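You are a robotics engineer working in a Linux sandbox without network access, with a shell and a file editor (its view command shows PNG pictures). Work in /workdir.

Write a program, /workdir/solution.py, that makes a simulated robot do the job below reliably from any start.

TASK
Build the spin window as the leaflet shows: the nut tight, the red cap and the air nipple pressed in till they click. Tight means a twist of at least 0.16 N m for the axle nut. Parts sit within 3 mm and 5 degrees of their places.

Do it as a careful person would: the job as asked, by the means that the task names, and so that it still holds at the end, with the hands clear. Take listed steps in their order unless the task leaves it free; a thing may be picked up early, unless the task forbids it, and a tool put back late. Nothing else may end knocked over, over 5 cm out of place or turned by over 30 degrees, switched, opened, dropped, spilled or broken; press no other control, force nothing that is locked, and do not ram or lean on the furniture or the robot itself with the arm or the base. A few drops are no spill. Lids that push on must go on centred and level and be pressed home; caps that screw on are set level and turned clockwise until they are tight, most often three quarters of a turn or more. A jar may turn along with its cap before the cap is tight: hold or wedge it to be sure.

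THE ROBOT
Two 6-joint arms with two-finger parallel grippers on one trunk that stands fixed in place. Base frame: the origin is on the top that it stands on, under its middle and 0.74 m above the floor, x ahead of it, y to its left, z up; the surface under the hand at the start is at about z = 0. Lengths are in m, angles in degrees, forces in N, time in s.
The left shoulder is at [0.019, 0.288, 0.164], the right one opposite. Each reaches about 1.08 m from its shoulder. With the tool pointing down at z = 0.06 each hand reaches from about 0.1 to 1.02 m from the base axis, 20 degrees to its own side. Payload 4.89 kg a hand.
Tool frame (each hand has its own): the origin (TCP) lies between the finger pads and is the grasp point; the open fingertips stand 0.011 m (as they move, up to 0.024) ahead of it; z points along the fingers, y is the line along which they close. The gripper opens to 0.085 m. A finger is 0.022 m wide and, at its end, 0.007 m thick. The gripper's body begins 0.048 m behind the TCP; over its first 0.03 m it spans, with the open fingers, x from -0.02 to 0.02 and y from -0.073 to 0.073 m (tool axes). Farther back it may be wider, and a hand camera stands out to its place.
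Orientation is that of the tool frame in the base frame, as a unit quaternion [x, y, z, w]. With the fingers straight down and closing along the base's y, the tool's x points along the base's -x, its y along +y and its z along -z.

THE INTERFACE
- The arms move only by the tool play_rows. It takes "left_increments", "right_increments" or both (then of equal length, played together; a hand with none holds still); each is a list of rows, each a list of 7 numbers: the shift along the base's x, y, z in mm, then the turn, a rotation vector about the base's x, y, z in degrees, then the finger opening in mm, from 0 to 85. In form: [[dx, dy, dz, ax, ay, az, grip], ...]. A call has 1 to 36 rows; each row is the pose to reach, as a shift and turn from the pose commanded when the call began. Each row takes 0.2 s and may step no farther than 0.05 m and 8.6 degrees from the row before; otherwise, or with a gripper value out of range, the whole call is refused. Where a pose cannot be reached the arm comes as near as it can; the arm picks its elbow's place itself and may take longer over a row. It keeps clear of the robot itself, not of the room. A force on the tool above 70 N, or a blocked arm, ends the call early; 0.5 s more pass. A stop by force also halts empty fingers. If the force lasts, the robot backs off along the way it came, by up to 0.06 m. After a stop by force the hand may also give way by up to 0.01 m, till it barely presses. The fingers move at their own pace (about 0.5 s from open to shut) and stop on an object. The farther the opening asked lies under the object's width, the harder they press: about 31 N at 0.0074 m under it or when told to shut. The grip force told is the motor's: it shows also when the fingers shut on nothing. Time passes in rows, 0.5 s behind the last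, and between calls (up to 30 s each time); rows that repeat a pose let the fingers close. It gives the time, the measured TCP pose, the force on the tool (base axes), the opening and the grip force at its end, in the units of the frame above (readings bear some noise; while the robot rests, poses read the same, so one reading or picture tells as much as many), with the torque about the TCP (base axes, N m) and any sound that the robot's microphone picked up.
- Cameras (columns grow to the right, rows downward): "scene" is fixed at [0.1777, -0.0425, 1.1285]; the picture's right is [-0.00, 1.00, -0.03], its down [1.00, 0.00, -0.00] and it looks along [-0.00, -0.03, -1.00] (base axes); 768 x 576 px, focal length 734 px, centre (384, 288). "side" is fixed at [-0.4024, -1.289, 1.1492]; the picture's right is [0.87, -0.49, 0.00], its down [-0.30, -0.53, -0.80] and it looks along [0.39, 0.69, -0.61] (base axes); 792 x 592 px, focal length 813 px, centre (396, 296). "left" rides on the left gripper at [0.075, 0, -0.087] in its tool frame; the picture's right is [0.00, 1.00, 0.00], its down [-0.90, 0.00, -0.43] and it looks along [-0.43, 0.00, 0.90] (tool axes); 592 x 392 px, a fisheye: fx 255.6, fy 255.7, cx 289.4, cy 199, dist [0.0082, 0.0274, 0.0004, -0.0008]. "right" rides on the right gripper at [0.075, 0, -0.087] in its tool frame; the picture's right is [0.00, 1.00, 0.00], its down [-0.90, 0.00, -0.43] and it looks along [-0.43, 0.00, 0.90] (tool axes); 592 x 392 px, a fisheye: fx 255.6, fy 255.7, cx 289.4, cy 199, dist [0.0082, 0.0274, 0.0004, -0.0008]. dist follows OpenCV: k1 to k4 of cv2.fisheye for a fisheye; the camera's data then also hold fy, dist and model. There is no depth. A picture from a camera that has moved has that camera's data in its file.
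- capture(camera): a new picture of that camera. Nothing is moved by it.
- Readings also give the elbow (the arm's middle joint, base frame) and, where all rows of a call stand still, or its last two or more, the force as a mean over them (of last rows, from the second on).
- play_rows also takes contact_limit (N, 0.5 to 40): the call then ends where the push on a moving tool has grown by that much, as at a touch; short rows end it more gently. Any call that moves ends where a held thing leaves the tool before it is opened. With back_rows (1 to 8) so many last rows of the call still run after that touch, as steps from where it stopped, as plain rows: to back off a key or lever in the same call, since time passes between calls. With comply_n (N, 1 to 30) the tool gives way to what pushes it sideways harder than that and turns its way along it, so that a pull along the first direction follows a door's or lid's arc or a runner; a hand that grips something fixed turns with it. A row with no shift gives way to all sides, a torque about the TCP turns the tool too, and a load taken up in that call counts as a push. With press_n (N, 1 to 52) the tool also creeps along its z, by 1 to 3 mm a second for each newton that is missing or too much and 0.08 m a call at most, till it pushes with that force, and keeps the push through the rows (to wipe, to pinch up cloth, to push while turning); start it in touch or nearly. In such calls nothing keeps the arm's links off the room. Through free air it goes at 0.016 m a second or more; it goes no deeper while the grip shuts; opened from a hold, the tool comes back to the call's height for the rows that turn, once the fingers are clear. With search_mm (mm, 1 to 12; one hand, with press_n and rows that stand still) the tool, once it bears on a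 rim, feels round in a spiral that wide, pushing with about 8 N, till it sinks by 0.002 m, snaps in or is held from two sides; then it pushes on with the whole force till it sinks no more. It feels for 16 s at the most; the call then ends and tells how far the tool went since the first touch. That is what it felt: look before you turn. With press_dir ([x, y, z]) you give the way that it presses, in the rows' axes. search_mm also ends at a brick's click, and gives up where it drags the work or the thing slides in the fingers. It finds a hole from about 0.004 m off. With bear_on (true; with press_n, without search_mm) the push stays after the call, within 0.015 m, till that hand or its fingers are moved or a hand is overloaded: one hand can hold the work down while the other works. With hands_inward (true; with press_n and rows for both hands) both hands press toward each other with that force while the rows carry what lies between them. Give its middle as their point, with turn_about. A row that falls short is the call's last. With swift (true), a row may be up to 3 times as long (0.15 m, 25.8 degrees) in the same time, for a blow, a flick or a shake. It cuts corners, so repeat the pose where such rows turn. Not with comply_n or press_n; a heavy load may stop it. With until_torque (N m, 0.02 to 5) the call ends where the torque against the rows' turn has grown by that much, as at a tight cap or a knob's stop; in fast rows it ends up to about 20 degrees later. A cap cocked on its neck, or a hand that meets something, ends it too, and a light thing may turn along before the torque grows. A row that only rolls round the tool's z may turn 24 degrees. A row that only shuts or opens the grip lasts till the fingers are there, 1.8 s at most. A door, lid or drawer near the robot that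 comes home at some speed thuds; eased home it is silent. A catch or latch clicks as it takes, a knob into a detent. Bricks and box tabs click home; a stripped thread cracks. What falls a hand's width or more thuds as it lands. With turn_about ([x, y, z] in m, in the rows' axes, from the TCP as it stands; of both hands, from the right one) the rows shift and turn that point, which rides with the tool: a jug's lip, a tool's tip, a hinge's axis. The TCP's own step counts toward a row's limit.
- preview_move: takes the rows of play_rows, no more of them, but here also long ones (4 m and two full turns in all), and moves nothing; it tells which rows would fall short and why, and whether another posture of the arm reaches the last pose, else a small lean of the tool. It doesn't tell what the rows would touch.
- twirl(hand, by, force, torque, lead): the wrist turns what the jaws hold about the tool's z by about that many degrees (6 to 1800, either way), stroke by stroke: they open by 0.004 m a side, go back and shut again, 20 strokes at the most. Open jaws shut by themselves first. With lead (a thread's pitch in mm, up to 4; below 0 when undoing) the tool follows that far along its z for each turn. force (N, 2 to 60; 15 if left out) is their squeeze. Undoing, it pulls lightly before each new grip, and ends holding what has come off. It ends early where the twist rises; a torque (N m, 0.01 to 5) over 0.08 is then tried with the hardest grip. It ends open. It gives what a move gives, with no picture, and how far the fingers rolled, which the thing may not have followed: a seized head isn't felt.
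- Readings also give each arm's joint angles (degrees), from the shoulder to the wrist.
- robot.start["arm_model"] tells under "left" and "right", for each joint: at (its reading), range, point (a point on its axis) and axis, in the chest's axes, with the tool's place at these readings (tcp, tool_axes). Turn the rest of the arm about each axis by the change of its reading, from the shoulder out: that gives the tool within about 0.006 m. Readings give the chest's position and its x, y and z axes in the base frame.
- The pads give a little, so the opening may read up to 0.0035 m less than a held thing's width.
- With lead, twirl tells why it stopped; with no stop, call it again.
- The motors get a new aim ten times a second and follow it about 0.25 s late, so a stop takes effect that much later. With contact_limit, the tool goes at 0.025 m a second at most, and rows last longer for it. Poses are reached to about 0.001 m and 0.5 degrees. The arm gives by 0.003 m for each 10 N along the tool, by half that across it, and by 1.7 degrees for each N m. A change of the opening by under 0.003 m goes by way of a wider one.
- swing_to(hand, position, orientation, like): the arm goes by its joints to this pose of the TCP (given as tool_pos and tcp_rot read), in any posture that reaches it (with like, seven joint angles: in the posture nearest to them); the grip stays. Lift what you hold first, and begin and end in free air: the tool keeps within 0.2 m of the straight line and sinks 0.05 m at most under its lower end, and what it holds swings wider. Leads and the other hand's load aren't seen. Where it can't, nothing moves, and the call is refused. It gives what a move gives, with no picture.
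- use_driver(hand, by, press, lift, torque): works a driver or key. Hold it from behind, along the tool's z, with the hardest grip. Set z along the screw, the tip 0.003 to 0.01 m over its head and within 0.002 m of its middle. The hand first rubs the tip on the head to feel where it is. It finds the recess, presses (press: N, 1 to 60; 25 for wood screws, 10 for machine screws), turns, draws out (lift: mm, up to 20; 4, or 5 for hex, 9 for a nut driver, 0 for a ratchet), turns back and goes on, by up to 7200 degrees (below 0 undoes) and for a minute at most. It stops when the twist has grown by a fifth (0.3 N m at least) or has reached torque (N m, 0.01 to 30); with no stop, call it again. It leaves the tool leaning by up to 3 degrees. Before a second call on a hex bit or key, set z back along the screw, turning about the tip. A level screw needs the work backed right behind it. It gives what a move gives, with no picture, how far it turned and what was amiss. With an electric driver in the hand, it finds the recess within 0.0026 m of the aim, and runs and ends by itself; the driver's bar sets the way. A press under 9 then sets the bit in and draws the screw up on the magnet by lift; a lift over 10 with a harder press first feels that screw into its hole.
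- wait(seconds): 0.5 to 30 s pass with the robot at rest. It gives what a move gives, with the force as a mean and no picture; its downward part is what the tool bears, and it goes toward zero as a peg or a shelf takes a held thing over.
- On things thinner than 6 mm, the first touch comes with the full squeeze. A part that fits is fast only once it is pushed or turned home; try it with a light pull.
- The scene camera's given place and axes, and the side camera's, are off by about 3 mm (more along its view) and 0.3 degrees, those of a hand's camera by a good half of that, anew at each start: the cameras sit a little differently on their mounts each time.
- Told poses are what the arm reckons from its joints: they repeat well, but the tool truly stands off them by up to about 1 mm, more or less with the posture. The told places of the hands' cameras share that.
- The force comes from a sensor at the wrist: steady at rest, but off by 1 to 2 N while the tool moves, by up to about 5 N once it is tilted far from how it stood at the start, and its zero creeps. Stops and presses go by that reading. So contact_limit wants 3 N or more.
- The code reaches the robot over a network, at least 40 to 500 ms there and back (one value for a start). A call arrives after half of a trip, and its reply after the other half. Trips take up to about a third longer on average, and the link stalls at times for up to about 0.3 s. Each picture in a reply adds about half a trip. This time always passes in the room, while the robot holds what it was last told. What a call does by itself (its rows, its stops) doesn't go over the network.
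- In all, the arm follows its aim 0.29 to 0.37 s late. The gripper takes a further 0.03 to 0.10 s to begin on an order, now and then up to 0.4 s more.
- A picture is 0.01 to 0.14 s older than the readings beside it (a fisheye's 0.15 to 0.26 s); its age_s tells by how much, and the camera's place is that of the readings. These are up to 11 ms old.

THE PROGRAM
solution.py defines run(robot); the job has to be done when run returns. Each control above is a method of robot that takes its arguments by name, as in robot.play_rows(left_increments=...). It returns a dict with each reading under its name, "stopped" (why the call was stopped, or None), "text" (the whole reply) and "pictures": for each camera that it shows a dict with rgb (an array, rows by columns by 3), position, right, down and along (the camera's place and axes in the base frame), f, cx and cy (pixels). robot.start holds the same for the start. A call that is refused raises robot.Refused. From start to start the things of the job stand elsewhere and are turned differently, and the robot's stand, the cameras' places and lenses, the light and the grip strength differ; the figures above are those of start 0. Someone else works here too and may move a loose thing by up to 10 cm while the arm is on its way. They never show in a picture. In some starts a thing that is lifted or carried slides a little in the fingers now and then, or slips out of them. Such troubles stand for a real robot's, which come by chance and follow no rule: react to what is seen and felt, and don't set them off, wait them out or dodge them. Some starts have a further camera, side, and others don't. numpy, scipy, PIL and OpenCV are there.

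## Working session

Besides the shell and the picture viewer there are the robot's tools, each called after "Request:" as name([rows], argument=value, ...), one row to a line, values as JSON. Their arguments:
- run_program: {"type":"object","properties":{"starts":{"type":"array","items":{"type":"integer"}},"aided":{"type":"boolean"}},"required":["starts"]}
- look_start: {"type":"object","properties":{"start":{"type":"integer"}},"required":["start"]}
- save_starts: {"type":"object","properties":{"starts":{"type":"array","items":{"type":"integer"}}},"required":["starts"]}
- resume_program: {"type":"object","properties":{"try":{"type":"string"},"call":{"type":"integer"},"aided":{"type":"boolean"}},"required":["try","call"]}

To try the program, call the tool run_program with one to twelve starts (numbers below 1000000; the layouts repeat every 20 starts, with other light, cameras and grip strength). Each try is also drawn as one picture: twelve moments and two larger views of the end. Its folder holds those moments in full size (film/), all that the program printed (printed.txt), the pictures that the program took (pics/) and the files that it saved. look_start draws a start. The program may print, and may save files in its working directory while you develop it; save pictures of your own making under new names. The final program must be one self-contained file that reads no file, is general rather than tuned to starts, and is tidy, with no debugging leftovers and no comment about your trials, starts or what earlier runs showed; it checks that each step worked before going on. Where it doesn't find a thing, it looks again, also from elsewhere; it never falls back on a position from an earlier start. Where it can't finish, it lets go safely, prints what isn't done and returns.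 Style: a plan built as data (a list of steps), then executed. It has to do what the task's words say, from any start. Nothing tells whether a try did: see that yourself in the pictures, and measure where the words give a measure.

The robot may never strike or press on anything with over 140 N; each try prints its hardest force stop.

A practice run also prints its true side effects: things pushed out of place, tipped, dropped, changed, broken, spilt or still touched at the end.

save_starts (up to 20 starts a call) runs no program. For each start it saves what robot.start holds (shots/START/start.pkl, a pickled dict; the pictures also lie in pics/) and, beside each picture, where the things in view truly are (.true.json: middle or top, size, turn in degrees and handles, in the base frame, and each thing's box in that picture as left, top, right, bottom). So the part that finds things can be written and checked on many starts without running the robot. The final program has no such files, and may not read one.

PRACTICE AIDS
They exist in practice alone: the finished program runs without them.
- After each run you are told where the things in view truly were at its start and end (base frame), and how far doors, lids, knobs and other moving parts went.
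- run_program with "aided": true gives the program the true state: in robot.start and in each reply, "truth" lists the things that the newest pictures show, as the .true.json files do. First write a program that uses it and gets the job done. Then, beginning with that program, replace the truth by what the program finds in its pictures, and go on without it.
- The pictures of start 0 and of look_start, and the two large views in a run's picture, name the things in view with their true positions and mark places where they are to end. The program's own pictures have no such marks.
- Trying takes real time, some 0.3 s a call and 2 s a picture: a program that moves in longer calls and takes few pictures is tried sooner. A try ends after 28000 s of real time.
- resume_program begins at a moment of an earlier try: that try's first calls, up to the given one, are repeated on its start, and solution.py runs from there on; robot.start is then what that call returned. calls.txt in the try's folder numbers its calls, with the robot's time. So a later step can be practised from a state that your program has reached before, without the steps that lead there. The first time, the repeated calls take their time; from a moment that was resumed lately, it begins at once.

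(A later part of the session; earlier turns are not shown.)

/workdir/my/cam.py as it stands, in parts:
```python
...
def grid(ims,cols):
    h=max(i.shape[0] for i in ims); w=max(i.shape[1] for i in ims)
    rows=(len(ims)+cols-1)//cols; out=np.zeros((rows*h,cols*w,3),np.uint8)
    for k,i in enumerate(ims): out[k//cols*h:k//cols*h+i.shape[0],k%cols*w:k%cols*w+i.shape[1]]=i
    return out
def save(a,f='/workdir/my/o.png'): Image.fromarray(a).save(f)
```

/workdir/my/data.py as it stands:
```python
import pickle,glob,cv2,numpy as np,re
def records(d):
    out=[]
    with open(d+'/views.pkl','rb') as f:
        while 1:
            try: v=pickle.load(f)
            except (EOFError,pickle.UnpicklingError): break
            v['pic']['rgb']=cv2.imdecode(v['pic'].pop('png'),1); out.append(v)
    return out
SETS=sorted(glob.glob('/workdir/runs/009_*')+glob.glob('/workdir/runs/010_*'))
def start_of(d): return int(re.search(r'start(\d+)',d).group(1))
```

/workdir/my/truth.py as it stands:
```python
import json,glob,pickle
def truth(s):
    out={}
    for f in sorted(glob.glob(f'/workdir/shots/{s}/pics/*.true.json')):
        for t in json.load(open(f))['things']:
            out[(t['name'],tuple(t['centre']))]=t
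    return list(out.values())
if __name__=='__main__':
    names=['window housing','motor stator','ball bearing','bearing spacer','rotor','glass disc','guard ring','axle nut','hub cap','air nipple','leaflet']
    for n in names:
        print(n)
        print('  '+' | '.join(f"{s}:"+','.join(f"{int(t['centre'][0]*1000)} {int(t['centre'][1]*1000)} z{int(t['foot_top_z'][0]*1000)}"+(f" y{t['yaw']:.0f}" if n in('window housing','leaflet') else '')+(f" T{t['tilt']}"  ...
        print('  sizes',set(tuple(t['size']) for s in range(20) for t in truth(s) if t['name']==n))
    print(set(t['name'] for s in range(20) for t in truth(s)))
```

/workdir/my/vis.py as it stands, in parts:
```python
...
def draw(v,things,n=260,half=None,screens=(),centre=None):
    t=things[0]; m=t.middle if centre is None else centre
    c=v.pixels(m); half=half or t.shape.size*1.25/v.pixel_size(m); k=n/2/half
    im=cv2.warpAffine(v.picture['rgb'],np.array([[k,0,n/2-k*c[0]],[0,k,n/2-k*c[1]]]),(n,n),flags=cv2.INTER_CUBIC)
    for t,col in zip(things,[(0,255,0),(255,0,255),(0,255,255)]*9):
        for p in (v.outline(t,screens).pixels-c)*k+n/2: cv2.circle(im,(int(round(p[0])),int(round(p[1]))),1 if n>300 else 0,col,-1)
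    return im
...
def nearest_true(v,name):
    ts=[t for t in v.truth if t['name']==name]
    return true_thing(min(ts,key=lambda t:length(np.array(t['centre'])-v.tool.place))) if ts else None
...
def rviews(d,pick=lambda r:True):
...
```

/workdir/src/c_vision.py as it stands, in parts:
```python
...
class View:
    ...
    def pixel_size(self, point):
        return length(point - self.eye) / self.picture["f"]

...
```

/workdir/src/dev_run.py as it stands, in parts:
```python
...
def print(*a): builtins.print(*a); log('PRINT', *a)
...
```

```bash
cd /workdir; cat src/g_build.py src/h_plan.py src/dev_rec.py src/dev_run.py; cat my/vis.py
```

```text
# ---------------------------------------------------------------- fitting the parts

THREAD_LENGTH = 0.008
PITCH = 0.0015
TIGHT = 0.25
STROKE = 300


class Builder(Picker):
    """Adds the ways to fit a part, and the check that it sits."""

    def seating_pose(self, step, yaw):
        """The tool's pose at which the held part is on its seat."""
        axes = turn(UP * yaw) @ DOWN
        axes = turn(swing(axes @ self.held.axis, UP)) @ axes
        return Pose(self.housing.pose.to_base(step.seat) - axes @ self.held.foot, axes)

    def over_seat(self, step, height, yaw=None):
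        """The tool's pose at which the held part hangs over its seat, its foot at this height."""
        return self.seating_pose(step, self.tool.yaw if yaw is None else yaw).shifted(UP * (height - step.seat[2]))

    def carry(self, step):
        """Carries the part to over its seat, clear of the work."""
        clear = max(thing.skyline(self.housing.foot[None], 0.1)[0] for thing in [self.housing, *self.built]) + 0.014

        def cost(yaw):
            points = self.seating_pose(step, yaw).to_base(hand_points(step.grip.width + SLACK))
            hits = (points[:, 2] < self.skyline(points, 0.004)).sum()
            return hits + abs(wrap(yaw - 45 * INWARD[self.hand])) / 20 + abs(wrap(yaw - self.tool.yaw)) / 25

        for yaw in sorted(np.arange(-180.0, 180, 15), key=cost):
            poses = [self.over_seat(step, clear, yaw), self.seating_pose(step, yaw)]
            way = self.way_to(poses, poses[0].place[2])
            if way:
                self.arms.move(self.hand, *way, step=0.03)
                return
        raise Setback(f"the hand cannot reach the seat of the {step.shape.name}")

    def correction(self, step):
        """Looks at the part and the work; gives how far the part is off its line."""
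        self.check_hold(step.grip)
        view = self.look()
        self.measure_held(view)
        self.measure_housing(view, [self.carried])
        part = self.carried
        return length((part.foot - self.housing.pose.to_base(step.seat))[:2]) + length(part.axis - UP) * part.shape.radius

    def line_up(self, step):
        """Brings the part to just over the mouth of its seat."""
        for _ in range(4):
            self.carry(step)
            if self.correction(step) > 0.006:
                continue
            self.arms.move(self.hand, self.over_seat(step, self.carried.foot[2] - 0.005))
            touched = self.arms.feel(self.hand, self.over_seat(step, step.mouth + 0.007), step=0.005)
            if not touched and self.correction(step) < 0.003:
                self.arms.feel(self.hand, self.over_seat(step, step.mouth + 0.002))
                return
        raise Setback(f"the {step.shape.name} could not be lined up")

    def sink(self, height):
        """Goes straight down till the part bears; tells whether its foot has come down to the height."""
        left = self.carried.foot[2] - height
        if left > -MM:
            self.arms.feel(self.hand, self.tool.shifted(-UP * (left + MM)))
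        return self.carried.foot[2] < height + 0.0025

    def lower(self, step, height):
        """Lowers the part till its foot is at the height; feels for the way in where it catches."""
        for _ in range(3):
            self.line_up(step)
            self.arms.feel(self.hand, self.over_seat(step, height - MM))
            if self.carried.foot[2] < height + 0.0025:
                return
            for width in (2.5, 4.0):
                self.arms.play(self.hand, [self.arms.row(self.hand)] * 2, press_n=8, search_mm=width)
                if self.sink(height):
                    return
        raise Setback(f"the {step.shape.name} did not go in")

    def slide_on(self, step):
        self.lower(step, step.seat[2])
        self.release()

    def drop_on(self, step):
        """For the ring: the inner finger has to stay above the glass, so it goes the last bit alone."""
        self.lower(step, 0.0665 - step.grip.tip + MM)
        self.release()

    def regrip_nut(self, step, height, roll, squeeze):
        """Takes the nut anew, with the tool on the axle's line and the wrist wound back."""
        arms, hand = self.arms, self.hand
        arms.grip(hand, step.grip.width + SLACK)
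        self.held = None
        self.measure_housing(self.look(), riding(self.housing, [step.fixture]))
        nut = Thing.resting(step.shape, self.housing.foot, UP, height)
        arms.wind(hand, grasp_pose(nut, step.grip, arms.pan(hand, Pose.down(nut.foot, 0)) + roll))
        arms.grip(hand, step.grip.width - squeeze)
        self.held = Thing(step.shape, self.tool.seeing(nut.pose))
        self.check_hold(step.grip)

    def tighten(self):
        """Turns on in small steps; tells whether the twist has reached what counts as tight."""
        for _ in range(12):
            self.arms.play(self.hand, [self.arms.row(self.hand, vector=-angle * UP) for angle in (1.5, 3, 3)])
            if self.arms.twist(self.hand) > TIGHT:
                return True
        return False

    def screw_on(self, step):
        height = step.seat[2] + THREAD_LENGTH
        self.lower(step, height)
        for _ in range(14):
            self.regrip_nut(step, height, STROKE / 2, 0.005)
            height = max(step.seat[2], height - PITCH * STROKE / 360)
            if self.arms.screw(self.hand, STROKE, 0.12):
                self.regrip_nut(step, height, 0, 0.012)
                if self.tighten():
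                    return self.release()
        raise Setback("the nut did not get tight")

    def snap_in(self, step):
        self.arms.sounds.clear()
        self.lower(step, step.mouth - 0.005)
        if not self.arms.heard_snap():
            self.sink(step.seat[2])
        for force in (12, 18, 24):
            if not self.arms.heard_snap():
                self.arms.play(self.hand, [self.arms.row(self.hand)] * 8, press_n=force)
        self.release()
        if not self.arms.heard_snap():
            raise Setback(f"the {step.shape.name} did not click in")

    def is_seated(self, step):
        """Looks whether the part sits on its seat."""
        seat = self.housing.pose.to_base(step.seat)
        self.arms.move(self.hand, Pose.down(at_height(seat, self.tool.place[2]), self.tool.yaw))
        view = self.look()
        self.measure_housing(view, riding(self.housing, [step.fixture]))
        wanted, screens = riding(self.housing, [step.fixture])[0], [self.housing, *self.built]
        part = fitted(wanted, [view], (0.3, 0.3, 3, 3, 3, 0.1), screens)
        self.dev_seat(wanted, part, view, screens)  # dev
        return is_shown(part, [view], screens, 0.7) and length(part.foot - wanted.foot) < 0.0025 and part.tilt < 5

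    def do(self, step):
        """Carries out a step of the plan; tells whether the part sits in the end."""
        candidates = [part for part in self.loose if part.shape is step.shape]
        part = candidates[0] if candidates else self.search(step.shape)
        self.loose = [thing for thing in self.loose if thing is not part]
        for attempt in range(2):
            try:
                if attempt:
                    self.arms.grip(self.hand, self.arms.gap(self.hand) + 0.008)
                    self.held = None
                    part = self.search(step.shape, self.tool.place)
                self.pick(part, step.grip)
                step.fit(self, step)
                if self.is_seated(step):
                    self.fixtures.append(step.fixture)
                    return True
                print(f"{step.shape.name}: not seated")
                self.fixtures.append(step.fixture)
                return True
            except Setback as setback:
                print(f"{step.shape.name}: {setback}")
        return False


# ---------------------------------------------------------------- the plan

@dataclass
class Step:
    """seat: the place of the part's foot in the housing; mouth: its height where the fit begins."""
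    shape: Turned
    fit: Callable
    seat: tuple
    mouth: float
    grip: Grip

    @property
    def fixture(self):
        return Thing(self.shape, Pose(np.array(self.seat), np.eye(3)))


PLAN = [
    Step(STATOR, Builder.slide_on, seat=(0, 0, 0.012), mouth=0.028, grip=Grip(0.045, 0.005)),
    Step(BEARING, Builder.slide_on, seat=(0, 0, 0.028), mouth=0.056, grip=Grip(0.028, 0.001)),
    Step(SPACER, Builder.slide_on, seat=(0, 0, 0.036), mouth=0.056, grip=Grip(0.018, 0.002)),
    Step(BEARING, Builder.slide_on, seat=(0, 0, 0.048), mouth=0.056, grip=Grip(0.028, 0.001)),
    Step(ROTOR, Builder.slide_on, seat=(0, 0, 0.013), mouth=0.039, grip=Grip(0.042, 0.028)),
    Step(DISC, Builder.slide_on, seat=(0, 0, 0.0587), mouth=0.068, grip=Grip(0.044, 0.0075)),
    Step(NUT, Builder.screw_on, seat=(0, 0, 0.056), mouth=0.072, grip=Grip(0.0295, 0.021)),
    Step(CAP, Builder.snap_in, seat=(0, 0, 0.077), mouth=0.088, grip=Grip(0.036, 0.003)),
    Step(RING, Builder.drop_on, seat=(0, 0, 0.042), mouth=0.056, grip=Grip(0.0128, 0.016, aside=0.0606)),
    Step(NIPPLE, Builder.snap_in, seat=(0.094, 0, 0.020), mouth=0.034, grip=Grip(0.0145, 0.017)),
]


def run(robot):
    builder = Builder(robot)
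    steps = list(PLAN)
    try:
        builder.survey([step.shape for step in steps])
        while steps and builder.do(steps[0]):
            steps.pop(0)
    except Setback as setback:
        print(setback)
    print("Not done: " + ", ".join(step.shape.name for step in steps) if steps else "The spin window is built.")

# ---- dev: recording proxy
import pickle, time, builtins, traceback
_T0 = time.time()
TRACED = 'survey calibrate search measure_housing go_over close_in pick release carry correction line_up lower screw_on snap_in is_seated do recover stand_up set_down locate tighten press_home tip_over let_go withdraw'.split()
def log(*a):
    with open('log.txt', 'a') as f: builtins.print(*a, file=f)
class Rec:
    def __init__(s, robot):
        s._r = robot; s.Refused = robot.Refused; s.start = dict(robot.start); s.n = 0
        if 'arm_model' not in s.start:
            s.start['arm_model'] = {'left': {'point': [[0.06, 0.42, 0]]}, 'right': {'point': [[0.06, -0.42, 0]]}}
        s.last = None; s.hs = []; s.tag = ''; s.truth = None; s.builder = None; s.seen = {}
    def state(s, h):
        b = s.builder
        if b is None or h not in HANDS: return None
        f = lambda t: None if t is None else (t.shape.name, t.pose.place, t.pose.axes)
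        return dict(mount=(b.mounts[h].place, b.mounts[h].axes), held=f(b.held), housing=f(b.housing), fixtures=[f(t) for t in b.fixtures], loose=[f(t) for t in b.loose])
    def __getattr__(s, name):
        def call(**kw):
            s.n += 1
            try: r = getattr(s._r, name)(**kw)
            except s.Refused as e:
                log(f'  #{s.n} {name} REFUSED {e}'); raise
            if name == 'capture':
                h = kw['camera']; c = r['pictures'][h]; s.truth = r.get('truth')
                d = {k: v for k, v in c.items() if k != 'rgb'}
                d['png'] = cv2.imencode('.png', c['rgb'])[1]
                with open('views.pkl', 'ab') as f: pickle.dump(dict(n=s.n, hand=h, pic=d, reading=s.last, tag=s.tag, truth=r.get('truth'), state=s.state(h)), f)
                log(f'  #{s.n} capture {h}')
                for t in r.get('truth') or []:
                    k = (t['name'], tuple(t['centre']), t.get('tilt'))
                    if k not in s.seen and 'foot_top_z' in t: s.seen[k] = 1; log('      TRUE', t['name'], (np.array(t['centre']) * 1000).round().tolist(), t['foot_top_z'], 'tilt', t['tilt'], 'yaw', t['yaw'])
            elif name == 'preview_move':
                log(f'  #{s.n} preview', r['text'][:60], r['text'].partition('(')[2][:70])
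            else:
                s.last = {k: v for k, v in r.items() if k.startswith(('left_', 'right_'))}
                hs = [h for h in HANDS if h + '_increments' in kw or kw.get('hand') == h] or s.hs
                s.hs = hs
                extra = [l.split('; the commanded')[0].replace('the force on the tool changed by as much as was asked', 'touch') for l in r['text'].split('\n') if not l.startswith(('clock', 'left_', 'right_', 'chest', 'left joints', 'right joints'))]
                opts = {k: v for k, v in kw.items() if not k.endswith('increments') and k != 'seconds'}
                for h in hs:
                    rows = kw.get(h + '_increments')
                    log(f"  #{s.n} t={r['clock']} {name[:4]} {h[0]}", f'{len(rows)}x{np.round(rows[-1], 1).tolist()}' if rows else '', opts or '', '->', (np.array(r[h + '_tool_pos']) * 1000).round(1).tolist(),
                        'F', r[h + '_force'], 'Tz', r[h + '_wrist_torque'][2], 'g', round(r[h + '_finger_gap'] * 1000, 1), r[h + '_finger_force'], *extra)
            return r
        return call

np.set_printoptions(precision=2, suppress=True, linewidth=200)
def desc(t): return f'{t.shape.name} foot {t.foot*1000} tilt {t.tilt:.1f} m {t.match:.2f}' if isinstance(t, Thing) else (t.shape.name if isinstance(t, Step) else (t.name if isinstance(t, Turned) else ('%.4f' % t if isinstance(t, float) else (str(t) if isinstance(t, (bool, np.bool_, str)) else ''))))
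def _held(self, part, firm, loose, view):
    f = lambda t: f'{view.tool.to_own(t.foot)*1000} {np.degrees(view.tool.axes.T @ t.axis)[:2]} m {t.match:.2f}'
    log('    HELD', part.shape.name, 'was', f(part), 'firm', f(firm), 'loose', f(loose), 'col %.2f' % colour_share(firm, [view]))
def _seat(self, wanted, part, view, screens):
    log('    SEAT', part.shape.name, (part.foot - wanted.foot) * 1000, 'tilt %.1f m %.2f col %.2f' % (part.tilt, part.match, colour_share(part, [view], screens)))
def _pull(self, step):
    self.arms.grip(self.hand, step.grip.width + 0.004); self.arms.grip(self.hand, step.grip.width - 0.008)
    self.arms.feel(self.hand, self.tool.shifted(UP * 0.003), force=3, step=0.0004); self.arms.rest()
Builder.dev_held = _held; Builder.dev_seat = _seat; Builder.dev_pull = _pull
_stack = []
def _trace(name):
    f = getattr(Builder, name)
    def g(self, *a, **k):
        _stack.append(name); self.robot.tag = '/'.join(_stack); self.robot.builder = self
        log(' ' * len(_stack) + '>' + name, *map(desc, a))
        try: r = f(self, *a, **k)
        except Exception as e:
            log(' ' * len(_stack) + '!' + name, repr(e)); raise
        finally:
            _stack.pop(); self.robot.tag = '/'.join(_stack)
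        d = desc(r[0] if isinstance(r, tuple) else r)
        if d: log(' ' * len(_stack) + ' <' + name, d, desc(self.housing) if name == 'measure_housing' else '')
        if name == 'survey': log('\n'.join(map(desc, self.loose)))
        return r
    setattr(Builder, name, g)
for _n in TRACED:
    if hasattr(Builder, _n): _trace(_n)
def print(*a): builtins.print(*a); log('PRINT', *a)
_run = run
def run(robot):
    robot = Rec(robot)
    try: _run(robot)
    except Exception: log(traceback.format_exc()); builtins.print(traceback.format_exc()[-400:])
    log('real', time.time() - _T0, 'cpu', time.process_time())
import sys,os; sys.path.insert(0,'/workdir/my')
os.environ['OMP_NUM_THREADS']='1'; os.environ['OPENBLAS_NUM_THREADS']='1'
import glob,time,pickle
for f in sorted(glob.glob('/workdir/src/[a-h]_*.py')): exec(compile(open(f).read(),f,'exec'))
from data import *
from cam import grid,save
from truth import truth
np.set_printoptions(precision=2,suppress=True,linewidth=200)
SH={s.name:s for s in (STATOR,BEARING,SPACER,ROTOR,DISC,NUT,CAP,RING,NIPPLE)}
def mkviews(d):
    mounts={h:Pose(CAMERA_PLACE.copy(),CAMERA_AXES.copy()) for h in HANDS}; out=[]
    for r in records(d):
        h=r['hand']
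        if h not in HANDS: continue
        v=View(r['pic'],r['reading'][h+'_tool_pos'],r['reading'][h+'_finger_gap'],mounts[h]); v.tag=r['tag']; v.hand=h; v.truth=r['truth']; v.n=r['n']; out.append(v)
    return out
def true_housing(ts):
    t=[t for t in ts if t['name']=='window housing'][0]; R=turn(UP*t['yaw'])
    return Thing(HOUSING,Pose(at_height(np.array(t['centre'])-R@HOUSING.middle,0),R))
def calib(V):
    out={}
    for h in HANDS:
        vs=[v for v in V if v.hand==h and v.tag=='calib']
        H=true_housing(vs[-1].truth); vs=[v for v in vs if length(true_housing(v.truth).foot-H.foot)<0.003]
        out[h]=(calibrated(H,vs),H,vs)
    return out
def draw(v,things,n=260,half=None,screens=(),centre=None):
    t=things[0]; m=t.middle if centre is None else centre
    c=v.pixels(m); half=half or t.shape.size*1.25/v.pixel_size(m); k=n/2/half
    im=cv2.warpAffine(v.picture['rgb'],np.array([[k,0,n/2-k*c[0]],[0,k,n/2-k*c[1]]]),(n,n),flags=cv2.INTER_CUBIC)
    for t,col in zip(things,[(0,255,0),(255,0,255),(0,255,255)]*9):
        for p in (v.outline(t,screens).pixels-c)*k+n/2: cv2.circle(im,(int(round(p[0])),int(round(p[1]))),1 if n>300 else 0,col,-1)
    return im
def cviews(d):
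    V=mkviews(d); M=pickle.load(open('/workdir/my/mounts.pkl','rb'))[d]
    for v in V: v.mount.place,v.mount.axes=M[v.hand]
    return V
def true_thing(t):
    s=SH[t['name']]; T=Thing(s,Pose(np.array(t['centre'])-s.middle,np.eye(3))); T.t=t; return T
def nearest_true(v,name):
    ts=[t for t in v.truth if t['name']==name]
    return true_thing(min(ts,key=lambda t:length(np.array(t['centre'])-v.tool.place))) if ts else None
def crop(v,m,size,n=260):
    c=v.pixels(m); half=size/v.pixel_size(m); k=n/2/half
    return cv2.warpAffine(v.picture['rgb'],np.array([[k,0,n/2-k*c[0]],[0,k,n/2-k*c[1]]]),(n,n),flags=cv2.INTER_CUBIC)
SH['window housing']=HOUSING
def gt(d):
    out=[]
    for n,p,a,m,ns in pickle.load(open('/workdir/my/gt.pkl','rb'))[d]:
        T=Thing(SH[n],Pose(p,a),m); T.ns=ns; out.append(T)
    return out
def rviews(d,pick=lambda r:True):
    out=[]
    mk=lambda t:None if t is None else Thing(SH[t[0]],Pose(t[1],t[2]))
    for r in records(d if d.startswith('/') else '/workdir/runs/'+d):
        h=r['hand']
        if h not in HANDS or not pick(r): continue
        s=r['state']; v=View(r['pic'],r['reading'][h+'_tool_pos'],r['reading'][h+'_finger_gap'],Pose(*s['mount'])); v.tag=r['tag']; v.hand=h; v.truth=r['truth']; v.n=r['n']; v.gap=r['reading'][h+'_finger_gap']
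        v.held=mk(s['held']); v.housing=mk(s['housing']); v.fixtures=[mk(t) for t in s['fixtures']]; v.loose=[mk(t) for t in s['loose']]
        v.carried=v.held and Thing(v.held.shape,v.tool.carrying(v.held.pose)); out.append(v)
    return out
def masked(v):
    e=cv2.morphologyEx(v.clear,cv2.MORPH_GRADIENT,np.ones((2,2)))>0; v.picture['rgb']=v.picture['rgb'].copy(); v.picture['rgb'][e]=(255,0,255); return v
```

```bash
cd /workdir; ls runs/012_start42; grep -h "SEAT" runs/012_*/log.txt | sort -k2,3 | awk '{$1="";print}' | cut -c1-100
```

```text
calls.txt
film
film.png
log.txt
pics
printed.txt
solution.py
views.pkl
 air nipple [ 0.84 0.66 -0.39] tilt 3.0 m 0.60 col 0.80
 air nipple [-0.17 0.28 1.42] tilt 0.9 m 0.66 col 0.73
 air nipple [-0.34 -0.13 0.33] tilt 0.9 m 0.62 col 0.71
 air nipple [0.12 0.11 1.14] tilt 0.3 m 0.65 col 0.74
 axle nut [-0.24 0.3 0.13] tilt 1.0 m 0.67 col 0.98
 axle nut [-0.27 -0.31 -0.03] tilt 1.4 m 0.61 col 0.98
 axle nut [-0.28 0.41 -0.01] tilt 1.3 m 0.63 col 0.98
 axle nut [-0.41 0.34 -0.24] tilt 1.6 m 0.69 col 0.98
 axle nut [-0.45 0.12 0.38] tilt 1.1 m 0.64 col 0.98
 axle nut [-0.5 -0.23 -0.24] tilt 1.7 m 0.64 col 0.98
 ball bearing [ 0. -0.14 0.23] tilt 1.1 m 0.51 col 0.39
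 ball bearing [ 0.05 -0.14 -0.01] tilt 1.5 m 0.61 col 0.32
 ball bearing [ 0.1 0.16 -0.12] tilt 0.8 m 0.61 col 0.32
 ball bearing [ 0.16 -0.12 -0.21] tilt 1.1 m 0.55 col 0.38
 ball bearing [ 0.24 0.21 -0.29] tilt 0.5 m 0.65 col 0.33
 ball bearing [-0.03 0.08 0.76] tilt 0.3 m 0.56 col 0.37
 ball bearing [-0.05 0.03 0.34] tilt 1.2 m 0.62 col 0.34
 ball bearing [-0.05 0.06 -0.56] tilt 1.0 m 0.74 col 0.29
 ball bearing [-0.05 -0.06 -0.26] tilt 0.6 m 0.62 col 0.31
 ball bearing [-0.05 -0.09 -0.06] tilt 0.6 m 0.60 col 0.38
 ball bearing [-0.1 0.07 0.01] tilt 1.1 m 0.58 col 0.31
 ball bearing [-0.13 -0.02 0.26] tilt 1.4 m 0.62 col 0.34
 ball bearing [-0.14 0.05 -0.16] tilt 1.6 m 0.63 col 0.32
 ball bearing [-0.2 -0.15 0.28] tilt 0.8 m 0.55 col 0.32
 ball bearing [0.04 0.08 0.2 ] tilt 0.5 m 0.56 col 0.36
 ball bearing [0.08 0.03 0.62] tilt 0.4 m 0.59 col 0.30
 ball bearing [0.09 0.03 0.05] tilt 0.9 m 0.56 col 0.34
 ball bearing [0.11 0.06 0.22] tilt 0.4 m 0.57 col 0.35
 ball bearing [0.22 0.09 0.08] tilt 0.5 m 0.58 col 0.36
 bearing spacer [ 0.04 -0.05 0.18] tilt 0.1 m 0.31 col 0.33
 bearing spacer [ 0.06 0.07 -0.28] tilt 1.1 m 0.34 col 0.37
 bearing spacer [ 0.16 0.05 -0.55] tilt 2.5 m 0.41 col 0.35
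 bearing spacer [ 0.23 -0.23 -0.44] tilt 0.8 m 0.28 col 0.34
 bearing spacer [ 0.26 -0.02 -0.23] tilt 2.1 m 0.32 col 0.42
 bearing spacer [ 0.26 -0.11 0.35] tilt 1.8 m 0.36 col 0.43
 bearing spacer [-0.03 -0.19 0.07] tilt 1.7 m 0.32 col 0.38
 bearing spacer [0.06 0.01 0.38] tilt 1.8 m 0.28 col 0.32
 glass disc [ 0.22 -0.5 -0.34] tilt 0.6 m 0.81 col 0.74
 glass disc [-0.07 -0.24 0.12] tilt 0.9 m 0.76 col 0.87
 glass disc [-0.16 0.65 0.08] tilt 0.5 m 0.79 col 0.73
 glass disc [-0.19 0.05 0.23] tilt 1.0 m 0.82 col 0.73
 glass disc [-0.38 -0.05 -0.37] tilt 0.6 m 0.75 col 0.75
 glass disc [0.48 0.08 0.01] tilt 0.6 m 0.75 col 0.73
 guard ring [ 0.17 0.34 -0.27] tilt 0.6 m 0.84 col 0.94
 guard ring [ 0.36 0.03 -0.51] tilt 0.6 m 0.87 col 0.92
 guard ring [-0.07 0.22 -0.24] tilt 0.7 m 0.85 col 0.88
 guard ring [-0.21 -0.13 -0.42] tilt 0.3 m 0.87 col 0.91
 hub cap [ 0.15 0.09 -0.04] tilt 0.2 m 0.84 col 0.91
 hub cap [ 0.19 0.03 -0.25] tilt 0.5 m 0.81 col 0.90
 hub cap [0.01 0.15 0.15] tilt 0.2 m 0.85 col 0.94
 hub cap [0.04 0.12 0.21] tilt 0.1 m 0.86 col 0.94
 hub cap [0.17 0.08 0.04] tilt 0.1 m 0.82 col 0.92
 hub cap [0.17 0.22 0.44] tilt 0.1 m 0.87 col 0.87
 motor stator [ 0.02 0.09 -0.49] tilt 0.4 m 0.53 col 0.81
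 motor stator [ 0.04 0.09 -0.52] tilt 0.2 m 0.49 col 0.77
 motor stator [ 0.06 0.21 -0.17] tilt 0.2 m 0.54 col 0.79
 motor stator [ 0.19 -0.12 -0.04] tilt 0.7 m 0.53 col 0.79
 motor stator [ 0.21 -0.37 -0.1 ] tilt 0.4 m 0.58 col 0.79
 motor stator [-0.01 0.23 -0.65] tilt 0.4 m 0.54 col 0.80
 motor stator [-0.1 -0.07 -0.6 ] tilt 0.7 m 0.54 col 0.78
 motor stator [-0.19 -0.27 -0.35] tilt 0.4 m 0.54 col 0.83
 motor stator [-0.28 0.07 -0.92] tilt 0.6 m 0.56 col 0.83
 motor stator [0.09 0.05 0.32] tilt 0.6 m 0.52 col 0.87
 motor stator [0.17 0.25 0.49] tilt 0.4 m 0.55 col 0.75
 rotor [ 0.02 0.25 -0.35] tilt 0.3 m 0.81 col 0.65
 rotor [ 0.06 -0.02 -0.74] tilt 0.2 m 0.79 col 0.61
 rotor [ 0.15 -0.45 0.16] tilt 0.2 m 0.83 col 0.62
 rotor [ 0.21 -0.19 -0.35] tilt 0.2 m 0.79 col 0.80
 rotor [ 0.42 0.11 -0.24] tilt 0.2 m 0.79 col 0.63
 rotor [-0.02 -0.37 0.27] tilt 0.3 m 0.82 col 0.75
 rotor [0.4 0.29 0.03] tilt 0.3 m 0.81 col 0.63
```

```bash
cd /workdir; awk '/>do bearing spacer/,/PRINT/' runs/012_start42/log.txt | cut -c1-260 | head -90
```

```text
 >do bearing spacer
  >pick bearing spacer foot [348.54 129.5   14.33] tilt 2.7 m 0.80 
   >close_in bearing spacer foot [348.54 129.5   14.33] tilt 2.7 m 0.80 
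    >go_over bearing spacer foot [348.54 129.5   14.33] tilt 2.7 m 0.80  
  #137 t=177.0 play l 2x[0.0, 0.0, 0.0, 0.0, 0.0, 0.0, 34.0]  -> [209.6, -18.4, 109.9] F [0.1, -0.2, -0.4] Tz -0.01 g 34.6 0.0
  #138 preview every row is in reach 
  #139 t=179.2 play l 7x[139.2, 148.1, 30.1, 0.0, 0.0, -0.2, 34.0]  -> [348.1, 130.0, 140.8] F [0.9, -0.1, 0.2] Tz 0.0 g 34.6 0.0
  #140 t=180.3 wait l   -> [348.1, 129.8, 140.7] F [0.6, -0.2, 0.1] Tz 0.0 g 34.6 0.0
  #141 capture left
  #142 t=181.8 play l 3x[7.1, -2.7, -74.1, -1.5, 2.2, -0.2, 34.0]  -> [355.4, 127.1, 66.3] F [1.4, -0.2, 0.2] Tz 0.0 g 34.6 0.0
  #143 t=182.9 wait l   -> [355.2, 127.0, 66.3] F [0.5, -0.6, -0.2] Tz 0.0 g 34.6 0.1
  #144 capture left
  #145 preview every row is in reach 
   <close_in bearing spacer foot [353.06 124.81  11.77] tilt 25.1 m 0.89 
  #146 t=185.0 play l 5x[-13.6, 12.8, -14.4, -18.5, -17.3, 0.6, 34.0]  -> [341.6, 139.9, 51.4] F [1.9, -0.7, -0.6] Tz -0.06 g 34.6 0.0
  #147 t=186.9 play l 6x[4.7, -6.2, -15.7, -0.0, 0.0, 0.3, 34.0] {'contact_limit': 4.0} -> [346.4, 133.6, 35.9] F [1.4, -1.3, -0.2] Tz -0.01 g 34.6 0.1
  #148 t=188.3 play l 2x[0.0, 0.0, 0.0, 0.0, 0.0, 0.0, 10.0]  -> [346.6, 133.7, 36.1] F [2.5, -1.0, 1.2] Tz 0.01 g 17.1 20.3
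  #149 t=189.8 play l 4x[-6.5, 8.4, 22.6, 0.0, 0.0, -0.0, 10.0]  -> [340.4, 141.8, 58.3] F [1.4, -2.1, -0.4] Tz 0.0 g 17.1 20.0
  >lower bearing spacer 0.0360
   >line_up bearing spacer
    >carry bearing spacer
  #150 preview every row is in reach 
  #151 t=192.7 play l 10x[-130.6, -159.8, 54.4, 20.0, 15.2, 0.1, 10.0]  -> [209.2, -17.5, 112.7] F [0.5, 0.0, -0.1] Tz -0.01 g 17.1 20.7
    >correction bearing spacer
  #152 t=193.8 wait l   -> [209.5, -17.3, 112.8] F [0.6, 0.2, -0.4] Tz 0.0 g 17.1 20.5
  #153 capture left
      TRUE bearing spacer [208.0, -16.0, 96.0] [0.086, 0.107] tilt 25 yaw -94.0
      TRUE air nipple [417.0, 90.0, 29.0] [0.008, 0.05] tilt 0 yaw -108.0
      TRUE motor board [351.0, 190.0, 11.0] [0.0, 0.022] tilt 0 yaw -92.0
    HELD bearing spacer was [ 0.45 -0.28 26.69] [-0.08  0.18] m 0.00 firm [ 0.46 -0.2  26.68] [-0.07  0.18] m 0.34 loose [ 1.58 -0.36 26.52] [-21.24  -0.27] m 0.54 col 0.85
     >measure_housing  
     <measure_housing 0.0002 window housing foot [209.31 -17.74   0.  ] tilt 0.0 m 0.85
    <correction 0.0051 
  #154 t=195.5 play l 4x[-5.8, 5.8, -6.3, -15.5, -15.3, 0.0, 10.0]  -> [203.8, -12.4, 106.6] F [2.0, -1.2, -0.3] Tz -0.03 g 17.1 20.1
  #155 t=197.2 play l 5x[-0.1, 0.9, -18.4, -0.2, 0.2, -0.1, 10.0] {'contact_limit': 4.0} -> [203.7, -11.9, 94.2] F [1.6, -0.1, 1.0] Tz -0.03 g 17.1 20.0 stopped in row 5 (left hand): touch
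    >carry bearing spacer
  #156 preview every row is in reach 
  #157 t=198.3 play l 1x[0.0, 0.4, 17.0, 0.0, -0.2, -0.2, 10.0]  -> [202.9, -10.7, 111.2] F [1.3, -1.4, -0.2] Tz 0.0 g 17.1 20.5
    >correction bearing spacer
  #158 t=199.4 wait l   -> [203.0, -10.9, 111.4] F [1.4, -1.2, -0.1] Tz -0.01 g 17.1 20.2
  #159 capture left
      TRUE bearing spacer [206.0, -14.0, 95.0] [0.089, 0.102] tilt 2 yaw -91.0
    HELD bearing spacer was [ 1.57 -0.34 26.52] [-21.22  -0.3 ] m 0.00 firm [ 1.44 -0.06 26.51] [-21.26  -0.32] m 0.62 loose [ 2.01 -0.05 26.78] [-25.22  -0.5 ] m 0.64 col 0.97
     >measure_housing  
     <measure_housing 0.0003 window housing foot [209.07 -17.74   0.  ] tilt 0.0 m 0.84
    <correction 0.0007 
  #160 t=200.6 play l 1x[0.2, -0.7, -5.0, 0.0, -0.2, 0.0, 10.0]  -> [203.5, -11.9, 106.1] F [1.5, -1.3, -0.1] Tz 0.0 g 17.1 20.2
  #161 t=202.3 play l 5x[-0.3, 0.4, -17.9, -0.2, 0.3, -0.1, 10.0] {'contact_limit': 4.0} -> [203.1, -11.2, 94.0] F [1.2, -2.0, 0.0] Tz 0.04 g 17.1 20.2 stopped in row 5 (left hand): touch
    >carry bearing spacer
  #162 preview every row is in reach 
  #163 t=203.3 play l 1x[0.1, -0.4, 17.2, 0.1, 0.1, 0.4, 10.0]  -> [203.4, -12.3, 111.8] F [1.5, -1.3, -1.1] Tz -0.02 g 17.1 20.3
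    >correction bearing spacer
  #164 t=204.4 wait l   -> [203.4, -12.4, 111.8] F [0.9, -1.1, -0.7] Tz -0.01 g 17.1 20.0
  #165 capture left
      TRUE bearing spacer [207.0, -15.0, 96.0] [0.09, 0.102] tilt 1 yaw -91.0
    HELD bearing spacer was [ 1.44 -0.09 26.51] [-21.26  -0.25] m 0.00 firm [ 1.46 -0.01 26.5 ] [-21.3   -0.28] m 0.63 loose [ 3.07 -0.08 24.88] [-24.02  -0.4 ] m 0.64 col 0.98
     >measure_housing  
     <measure_housing 0.0004 window housing foot [209.18 -18.07   0.  ] tilt 0.0 m 0.84
    <correction 0.0005 
  #166 t=205.5 play l 1x[-0.1, 0.4, -5.0, 0.2, -0.0, 0.0, 10.0]  -> [203.3, -11.1, 106.6] F [1.4, -1.9, -0.9] Tz 0.01 g 17.1 19.9
  #167 t=207.2 play l 5x[-0.0, -0.9, -18.5, 0.2, -0.0, 0.0, 10.0] {'contact_limit': 4.0} -> [203.7, -12.4, 93.6] F [1.9, -1.0, 0.2] Tz -0.02 g 17.1 20.2 stopped in row 5 (left hand): touch
    >carry bearing spacer
  #168 preview every row is in reach 
  #169 t=208.3 play l 1x[-0.4, 0.4, 17.5, 0.2, -0.0, -0.0, 10.0]  -> [203.4, -11.3, 111.7] F [1.7, -1.2, -1.4] Tz -0.04 g 17.1 20.4
    >correction bearing spacer
  #170 t=209.4 wait l   -> [203.4, -11.4, 111.7] F [2.2, -1.1, -1.4] Tz -0.05 g 17.1 20.2
  #171 capture left
      TRUE bearing spacer [206.0, -14.0, 96.0] [0.09, 0.102] tilt 0 yaw -91.0
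    HELD bearing spacer was [ 1.42  0.01 26.5 ] [-21.22  -0.29] m 0.00 firm [ 1.63  0.01 26.48] [-21.24  -0.31] m 0.63 loose [ 3.47 -0.06 24.04] [-22.16  -0.46] m 0.63 col 0.98
     >measure_housing  
     <measure_housing 0.0001 window housing foot [209.25 -18.01   0.  ] tilt 0.0 m 0.84
    <correction 0.0009 
  #172 t=210.5 play l 1x[0.1, -0.7, -5.0, -0.3, -0.0, -0.0, 10.0]  -> [203.9, -12.1, 106.4] F [1.5, -1.4, -0.3] Tz -0.01 g 17.1 20.4
  #173 t=212.3 play l 5x[-0.4, 0.0, -18.2, 0.0, -0.1, 0.0, 10.0] {'contact_limit': 4.0} -> [203.7, -13.3, 93.4] F [2.4, -1.4, -0.2] Tz -0.03 g 17.1 20.3 stopped in row 5 (left hand): touch
   !line_up Setback('the bearing spacer could not be lined up')
  !lower Setback('the bearing spacer could not be lined up')
PRINT bearing spacer: the bearing spacer could not be lined up
```

```bash
cd /workdir; for s in 44 47; do awk '/>do bearing spacer/,/PRINT/' runs/012_start$s/log.txt | grep -v -e preview -e wait -e '>measure' -e capture| cut -c1-220 | head -34; done; grep -h "TRUE bearing spacer" runs/012_start42/log.txt | head -3; grep -h "<close_in" runs/012_*/log.txt | awk '$(NF-2)>0.05' | cut -c1-100
```

```text
 >do bearing spacer
  >pick bearing spacer foot [354.56 124.22  13.32] tilt 3.4 m 0.81 
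   >close_in bearing spacer foot [354.56 124.22  13.32] tilt 3.4 m 0.81 
    >go_over bearing spacer foot [354.56 124.22  13.32] tilt 3.4 m 0.81  
  #136 t=184.0 play l 2x[0.0, 0.0, 0.0, 0.0, 0.0, 0.0, 34.0]  -> [334.8, -69.2, 109.9] F [0.4, -0.3, 0.2] Tz 0.01 g 34.3 0.0
  #138 t=186.2 play l 6x[20.0, 193.7, 30.1, -0.1, 0.0, 0.6, 34.0]  -> [354.1, 124.0, 140.2] F [-0.5, -0.2, 0.5] Tz 0.01 g 34.3 0.2
  #141 t=189.0 play l 3x[6.9, -0.7, -74.5, -2.8, 2.2, 0.0, 34.0]  -> [360.7, 123.7, 65.9] F [-0.4, -0.5, 1.1] Tz 0.02 g 34.3 0.1
   <close_in bearing spacer foot [359.23 121.99  12.05] tilt 21.4 m 0.83 
  #145 t=192.2 play l 4x[-15.6, 7.3, -12.2, -8.7, -20.3, 0.7, 34.0]  -> [345.9, 130.9, 53.9] F [-0.5, 0.1, 0.8] Tz 0.07 g 34.3 0.0
  #146 t=194.2 play l 6x[5.2, -3.7, -17.2, 0.0, 0.2, -0.2, 34.0] {'contact_limit': 4.0} -> [350.9, 127.0, 36.2] F [-0.7, 0.2, 1.0] Tz 0.05 g 34.3 0.1
  #147 t=195.6 play l 2x[0.0, 0.0, 0.0, 0.0, 0.0, 0.0, 10.0]  -> [351.0, 127.0, 36.4] F [-0.9, 0.1, 0.9] Tz 0.05 g 17.5 23.3
  #148 t=197.2 play l 4x[-7.6, 4.8, 23.3, 0.0, 0.0, -0.0, 10.0]  -> [343.4, 132.2, 59.4] F [-0.6, -0.4, 0.3] Tz 0.08 g 17.5 23.4
  >lower bearing spacer 0.0360
   >line_up bearing spacer
    >carry bearing spacer
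  #150 t=200.2 play l 10x[-9.1, -201.4, 52.8, 11.5, 18.1, -0.0, 10.0]  -> [334.5, -69.3, 111.8] F [0.2, 0.6, 0.6] Tz 0.03 g 17.5 23.7
    >correction bearing spacer
      TRUE bearing spacer [333.0, -69.0, 96.0] [0.086, 0.106] tilt 21 yaw -93.0
      TRUE rotor [484.0, 94.0, 32.0] [-0.001, 0.065] tilt 11 yaw 173.0
    HELD bearing spacer was [-0.09  0.29 26.18] [ 0.11 -0.23] m 0.00 firm [-0.66  0.14 26.17] [ 0.1  -0.23] m 0.40 loose [ 0.38  0.26 26.64] [-18.82  -0.54] m 0.58 col 0.84
     <measure_housing 0.0005 window housing foot [334.74 -68.8    0.  ] tilt 0.0 m 0.85
    <correction 0.0031 
  #153 t=203.3 play l 4x[-5.9, 6.6, -6.4, -13.9, -13.0, 0.0, 10.0]  -> [328.2, -62.8, 106.4] F [-0.4, -0.5, 0.7] Tz 0.09 g 17.2 22.5
  #154 t=205.1 play l 5x[0.6, -0.1, -18.1, 0.1, -0.2, 0.0, 10.0] {'contact_limit': 4.0} -> [329.5, -63.1, 93.2] F [-0.5, -0.2, 1.8] Tz 0.07 g 17.2 19.7 stopped in row 5 (left hand): touch
    >carry bearing spacer
  #156 t=206.2 play l 1x[-0.7, 0.2, 18.1, 0.0, -0.2, -0.0, 10.0]  -> [327.8, -63.0, 111.2] F [-0.5, -0.1, 0.1] Tz 0.03 g 17.2 19.4
    >correction bearing spacer
      TRUE bearing spacer [330.0, -65.0, 96.0] [0.09, 0.103] tilt 2 yaw -91.0
    HELD bearing spacer was [ 0.42  0.24 26.64] [-18.91  -0.5 ] m 0.00 firm [ 0.07  0.29 26.62] [-18.92  -0.51] m 0.58 loose [ 2.51  0.21 23.57] [-21.72  -0.39] m 0.60 col 0.96
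     <measure_housing 0.0002 window housing foot [334.57 -68.79   0.  ] tilt 0.0 m 0.88
    <correction 0.0003 
  #159 t=208.7 play l 1x[0.2, 0.3, -5.1, -0.4, -0.2, -0.0, 10.0]  -> [328.0, -61.8, 106.1] F [-0.8, -0.4, 1.0] Tz 0.08 g 17.2 20.1
  #160 t=210.5 play l 5x[0.4, -0.8, -17.9, 0.1, 0.2, -0.0, 10.0] {'contact_limit': 4.0} -> [328.3, -63.5, 93.2] F [-0.5, -0.3, 1.6] Tz 0.09 g 17.2 19.3 stopped in row 5 (left hand): touch
    >carry bearing spacer
 >do bearing spacer
  >pick bearing spacer foot [302.48 175.85  13.44] tilt 9.3 m 0.81 
   >close_in bearing spacer foot [302.48 175.85  13.44] tilt 9.3 m 0.81 
    >go_over bearing spacer foot [302.48 175.85  13.44] tilt 9.3 m 0.81  
  #197 t=244.5 play r 2x[0.0, 0.0, 0.0, 0.0, 0.0, 0.0, 34.0]  -> [308.9, 22.5, 109.5] F [-0.3, -0.1, -0.4] Tz 0.02 g 34.1 0.0
  #199 t=246.5 play r 6x[-5.5, 153.0, 30.5, -0.1, -0.2, -29.9, 34.0]  -> [302.8, 176.2, 140.4] F [0.0, -0.4, 0.3] Tz 0.01 g 34.1 0.0
  #202 t=248.9 play r 3x[14.5, -1.6, -75.5, 3.1, 8.6, -0.1, 34.0]  -> [318.4, 174.0, 64.6] F [-0.1, -0.2, 0.4] Tz 0.02 g 34.1 0.1
   <close_in bearing spacer foot [310.27 177.39  10.01] tilt 20.8 m 0.84 
  #206 t=252.3 play r 7x[-22.0, -3.6, -13.5, 4.3, -28.4, 13.8, 34.0]  -> [296.3, 170.8, 51.5] F [0.8, 0.7, 2.0] Tz -0.01 g 34.1 0.1
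  #207 t=254.2 play r 6x[5.5, 2.6, -16.8, 0.0, -0.5, 0.2, 34.0] {'contact_limit': 4.0} -> [301.6, 173.6, 34.5] F [0.0, 0.0, 1.7] Tz 0.0 g 34.1 0.1
  #208 t=255.6 play r 2x[0.0, 0.0, 0.0, 0.0, 0.0, 0.0, 10.0]  -> [301.5, 173.8, 35.0] F [0.2, 1.5, 3.7] Tz 0.0 g 17.9 20.9
  #209 t=257.1 play r 4x[-8.0, -3.9, 23.4, -0.0, 0.0, -0.0, 10.0]  -> [293.4, 170.0, 57.6] F [0.3, 0.2, 1.4] Tz -0.01 g 17.9 20.1
  >lower bearing spacer 0.0360
   >line_up bearing spacer
    >carry bearing spacer
  #211 t=259.4 play r 8x[15.2, -146.6, 55.1, -11.2, 17.6, 14.9, 10.0]  -> [308.3, 22.9, 113.5] F [0.1, -0.1, 0.1] Tz 0.0 g 17.9 20.3
    >correction bearing spacer
      TRUE bearing spacer [307.0, 22.0, 98.0] [0.088, 0.108] tilt 21 yaw -73.0
      TRUE ball bearing [235.0, 237.0, 18.0] [0.014, 0.022] tilt 0 yaw -90.0
      TRUE air nipple [424.0, 165.0, 29.0] [0.008, 0.05] tilt 0 yaw 120.0
      TRUE motor board [305.0, 234.0, 11.0] [0.0, 0.022] tilt 0 yaw -90.0
    HELD bearing spacer was [ 0.09 -0.65 26.72] [-0.03  0.29] m 0.00 firm [-2.21 -0.42 26.7 ] [-0.03  0.3 ] m 0.39 loose [-0.18 -0.4  26.86] [-20.74   0.6 ] m 0.64 col 0.89
     <measure_housing 0.0001 window housing foot [308.95  23.01   0.  ] tilt 0.0 m 0.85
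    <correction 0.0033 
  #214 t=262.1 play r 4x[-6.5, -6.9, -6.9, 15.4, -14.3, 0.0, 10.0]  -> [302.1, 15.6, 106.3] F [0.3, 0.4, 1.4] Tz 0.0 g 17.9 20.2
  #215 t=263.8 play r 5x[-0.2, 0.5, -18.3, -0.1, -0.2, -0.0, 10.0] {'contact_limit': 4.0} -> [302.1, 15.6, 92.3] F [0.7, 0.3, 1.1] Tz 0.03 g 17.9 20.6 stopped in row 5 (right hand): touch
    >carry bearing spacer
  #217 t=264.7 play r 1x[-0.2, 0.5, 18.7, -0.1, -0.2, -0.3, 10.0]  -> [301.8, 17.0, 111.3] F [0.5, 0.3, 0.7] Tz 0.0 g 17.9 21.0
    >correction bearing spacer
      TRUE bearing spacer [304.0, 19.0, 97.0] [0.09, 0.104] tilt 5 yaw -75.0
    HELD bearing spacer was [-0.12 -0.47 26.86] [-20.86   0.71] m 0.00 firm [-0.01 -0.62 26.85] [-20.84   0.73] m 0.56 loose [ 1.23 -0.34 23.93] [-16.83   0.77] m 0.56 col 0.95
     <measure_housing 0.0004 window housing foot [308.85  23.27   0.  ] tilt 0.0 m 0.85
    <correction 0.0002 
  #220 t=266.8 play r 1x[0.0, -0.3, -5.1, 0.5, 0.0, 0.1, 10.0]  -> [301.9, 16.6, 106.1] F [0.3, 0.3, 1.6] Tz 0.02 g 17.9 20.2
      TRUE bearing spacer [350.0, 130.0, 20.0] [0.014, 0.026] tilt 0 yaw -92.0
      TRUE bearing spacer [208.0, -16.0, 96.0] [0.086, 0.107] tilt 25 yaw -94.0
      TRUE bearing spacer [206.0, -14.0, 95.0] [0.089, 0.102] tilt 2 yaw -91.0
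   <close_in bearing spacer foot [353.06 124.81  11.77] tilt 25.1 m 0.89 
   <close_in bearing spacer foot [359.23 121.99  12.05] tilt 21.4 m 0.83 
   <close_in rotor foot [378.48  96.24   6.34] tilt 13.4 m 0.71 
   <close_in glass disc foot [ 166.91 -249.51    4.51] tilt 4.9 m 0.80 
   <close_in motor stator foot [176.14 316.62   4.63] tilt 13.4 m 0.65 
   <close_in bearing spacer foot [310.27 177.39  10.01] tilt 20.8 m 0.84 
   <close_in rotor foot [403.78 172.08   3.86] tilt 9.7 m 0.68 
   <close_in air nipple foot [381.45  36.83  19.41] tilt 2.3 m 0.54 
   <close_in bearing spacer foot [370.19  64.02  11.38] tilt 17.9 m 0.86 
   <close_in axle nut foot [ 207.18 -329.32    4.7 ] tilt 22.2 m 0.77 
   <close_in rotor foot [206.57 232.74   6.35] tilt 13.6 m 0.79 
   <close_in axle nut foot [ 199.14 -251.83    4.81] tilt 21.3 m 0.84 
```

```bash
cd /workdir; cat > my/t14.py <<'E'
from vis import *
ims=[]
for s in (42,44,47):
    V=rviews(f'012_start{s}',lambda r:r['state'] and len(r['state']['fixtures'])==2)
    t=nearest_true(V[0],'bearing spacer'); print(s,t.t)
    for v in V[:4]:
        t=nearest_true(v,'bearing spacer')
        ims.append(draw(v,[t],n=320,half=0.03/v.pixel_size(t.middle)))
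save(grid(ims,4))
E
python my/t14.py; cat my/cam.py | grep -n "def " 
```

```text
42 {'name': 'bearing spacer', 'centre': [0.35, 0.13, 0.02], 'size': [0.018, 0.018, 0.012], 'yaw': -92.0, 'tilt': 0, 'foot_top_z': [0.014, 0.026]}
44 {'name': 'bearing spacer', 'centre': [0.355, 0.125, 0.02], 'size': [0.018, 0.018, 0.012], 'yaw': -90.0, 'tilt': 0, 'foot_top_z': [0.014, 0.026]}
47 {'name': 'bearing spacer', 'centre': [0.305, 0.175, 0.02], 'size': [0.018, 0.018, 0.012], 'yaw': -90.0, 'tilt': 0, 'foot_top_z': [0.014, 0.026]}
3:def load(f):
9:def project(c,P):
16:def plane(c,o,u,v,w,h,res):
21:def zoom(c,P,half,n=400,up=(0,0,1)):
28:def grid(ims,cols):
33:def save(a,f='/workdir/my/o.png'): Image.fromarray(a).save(f)
```

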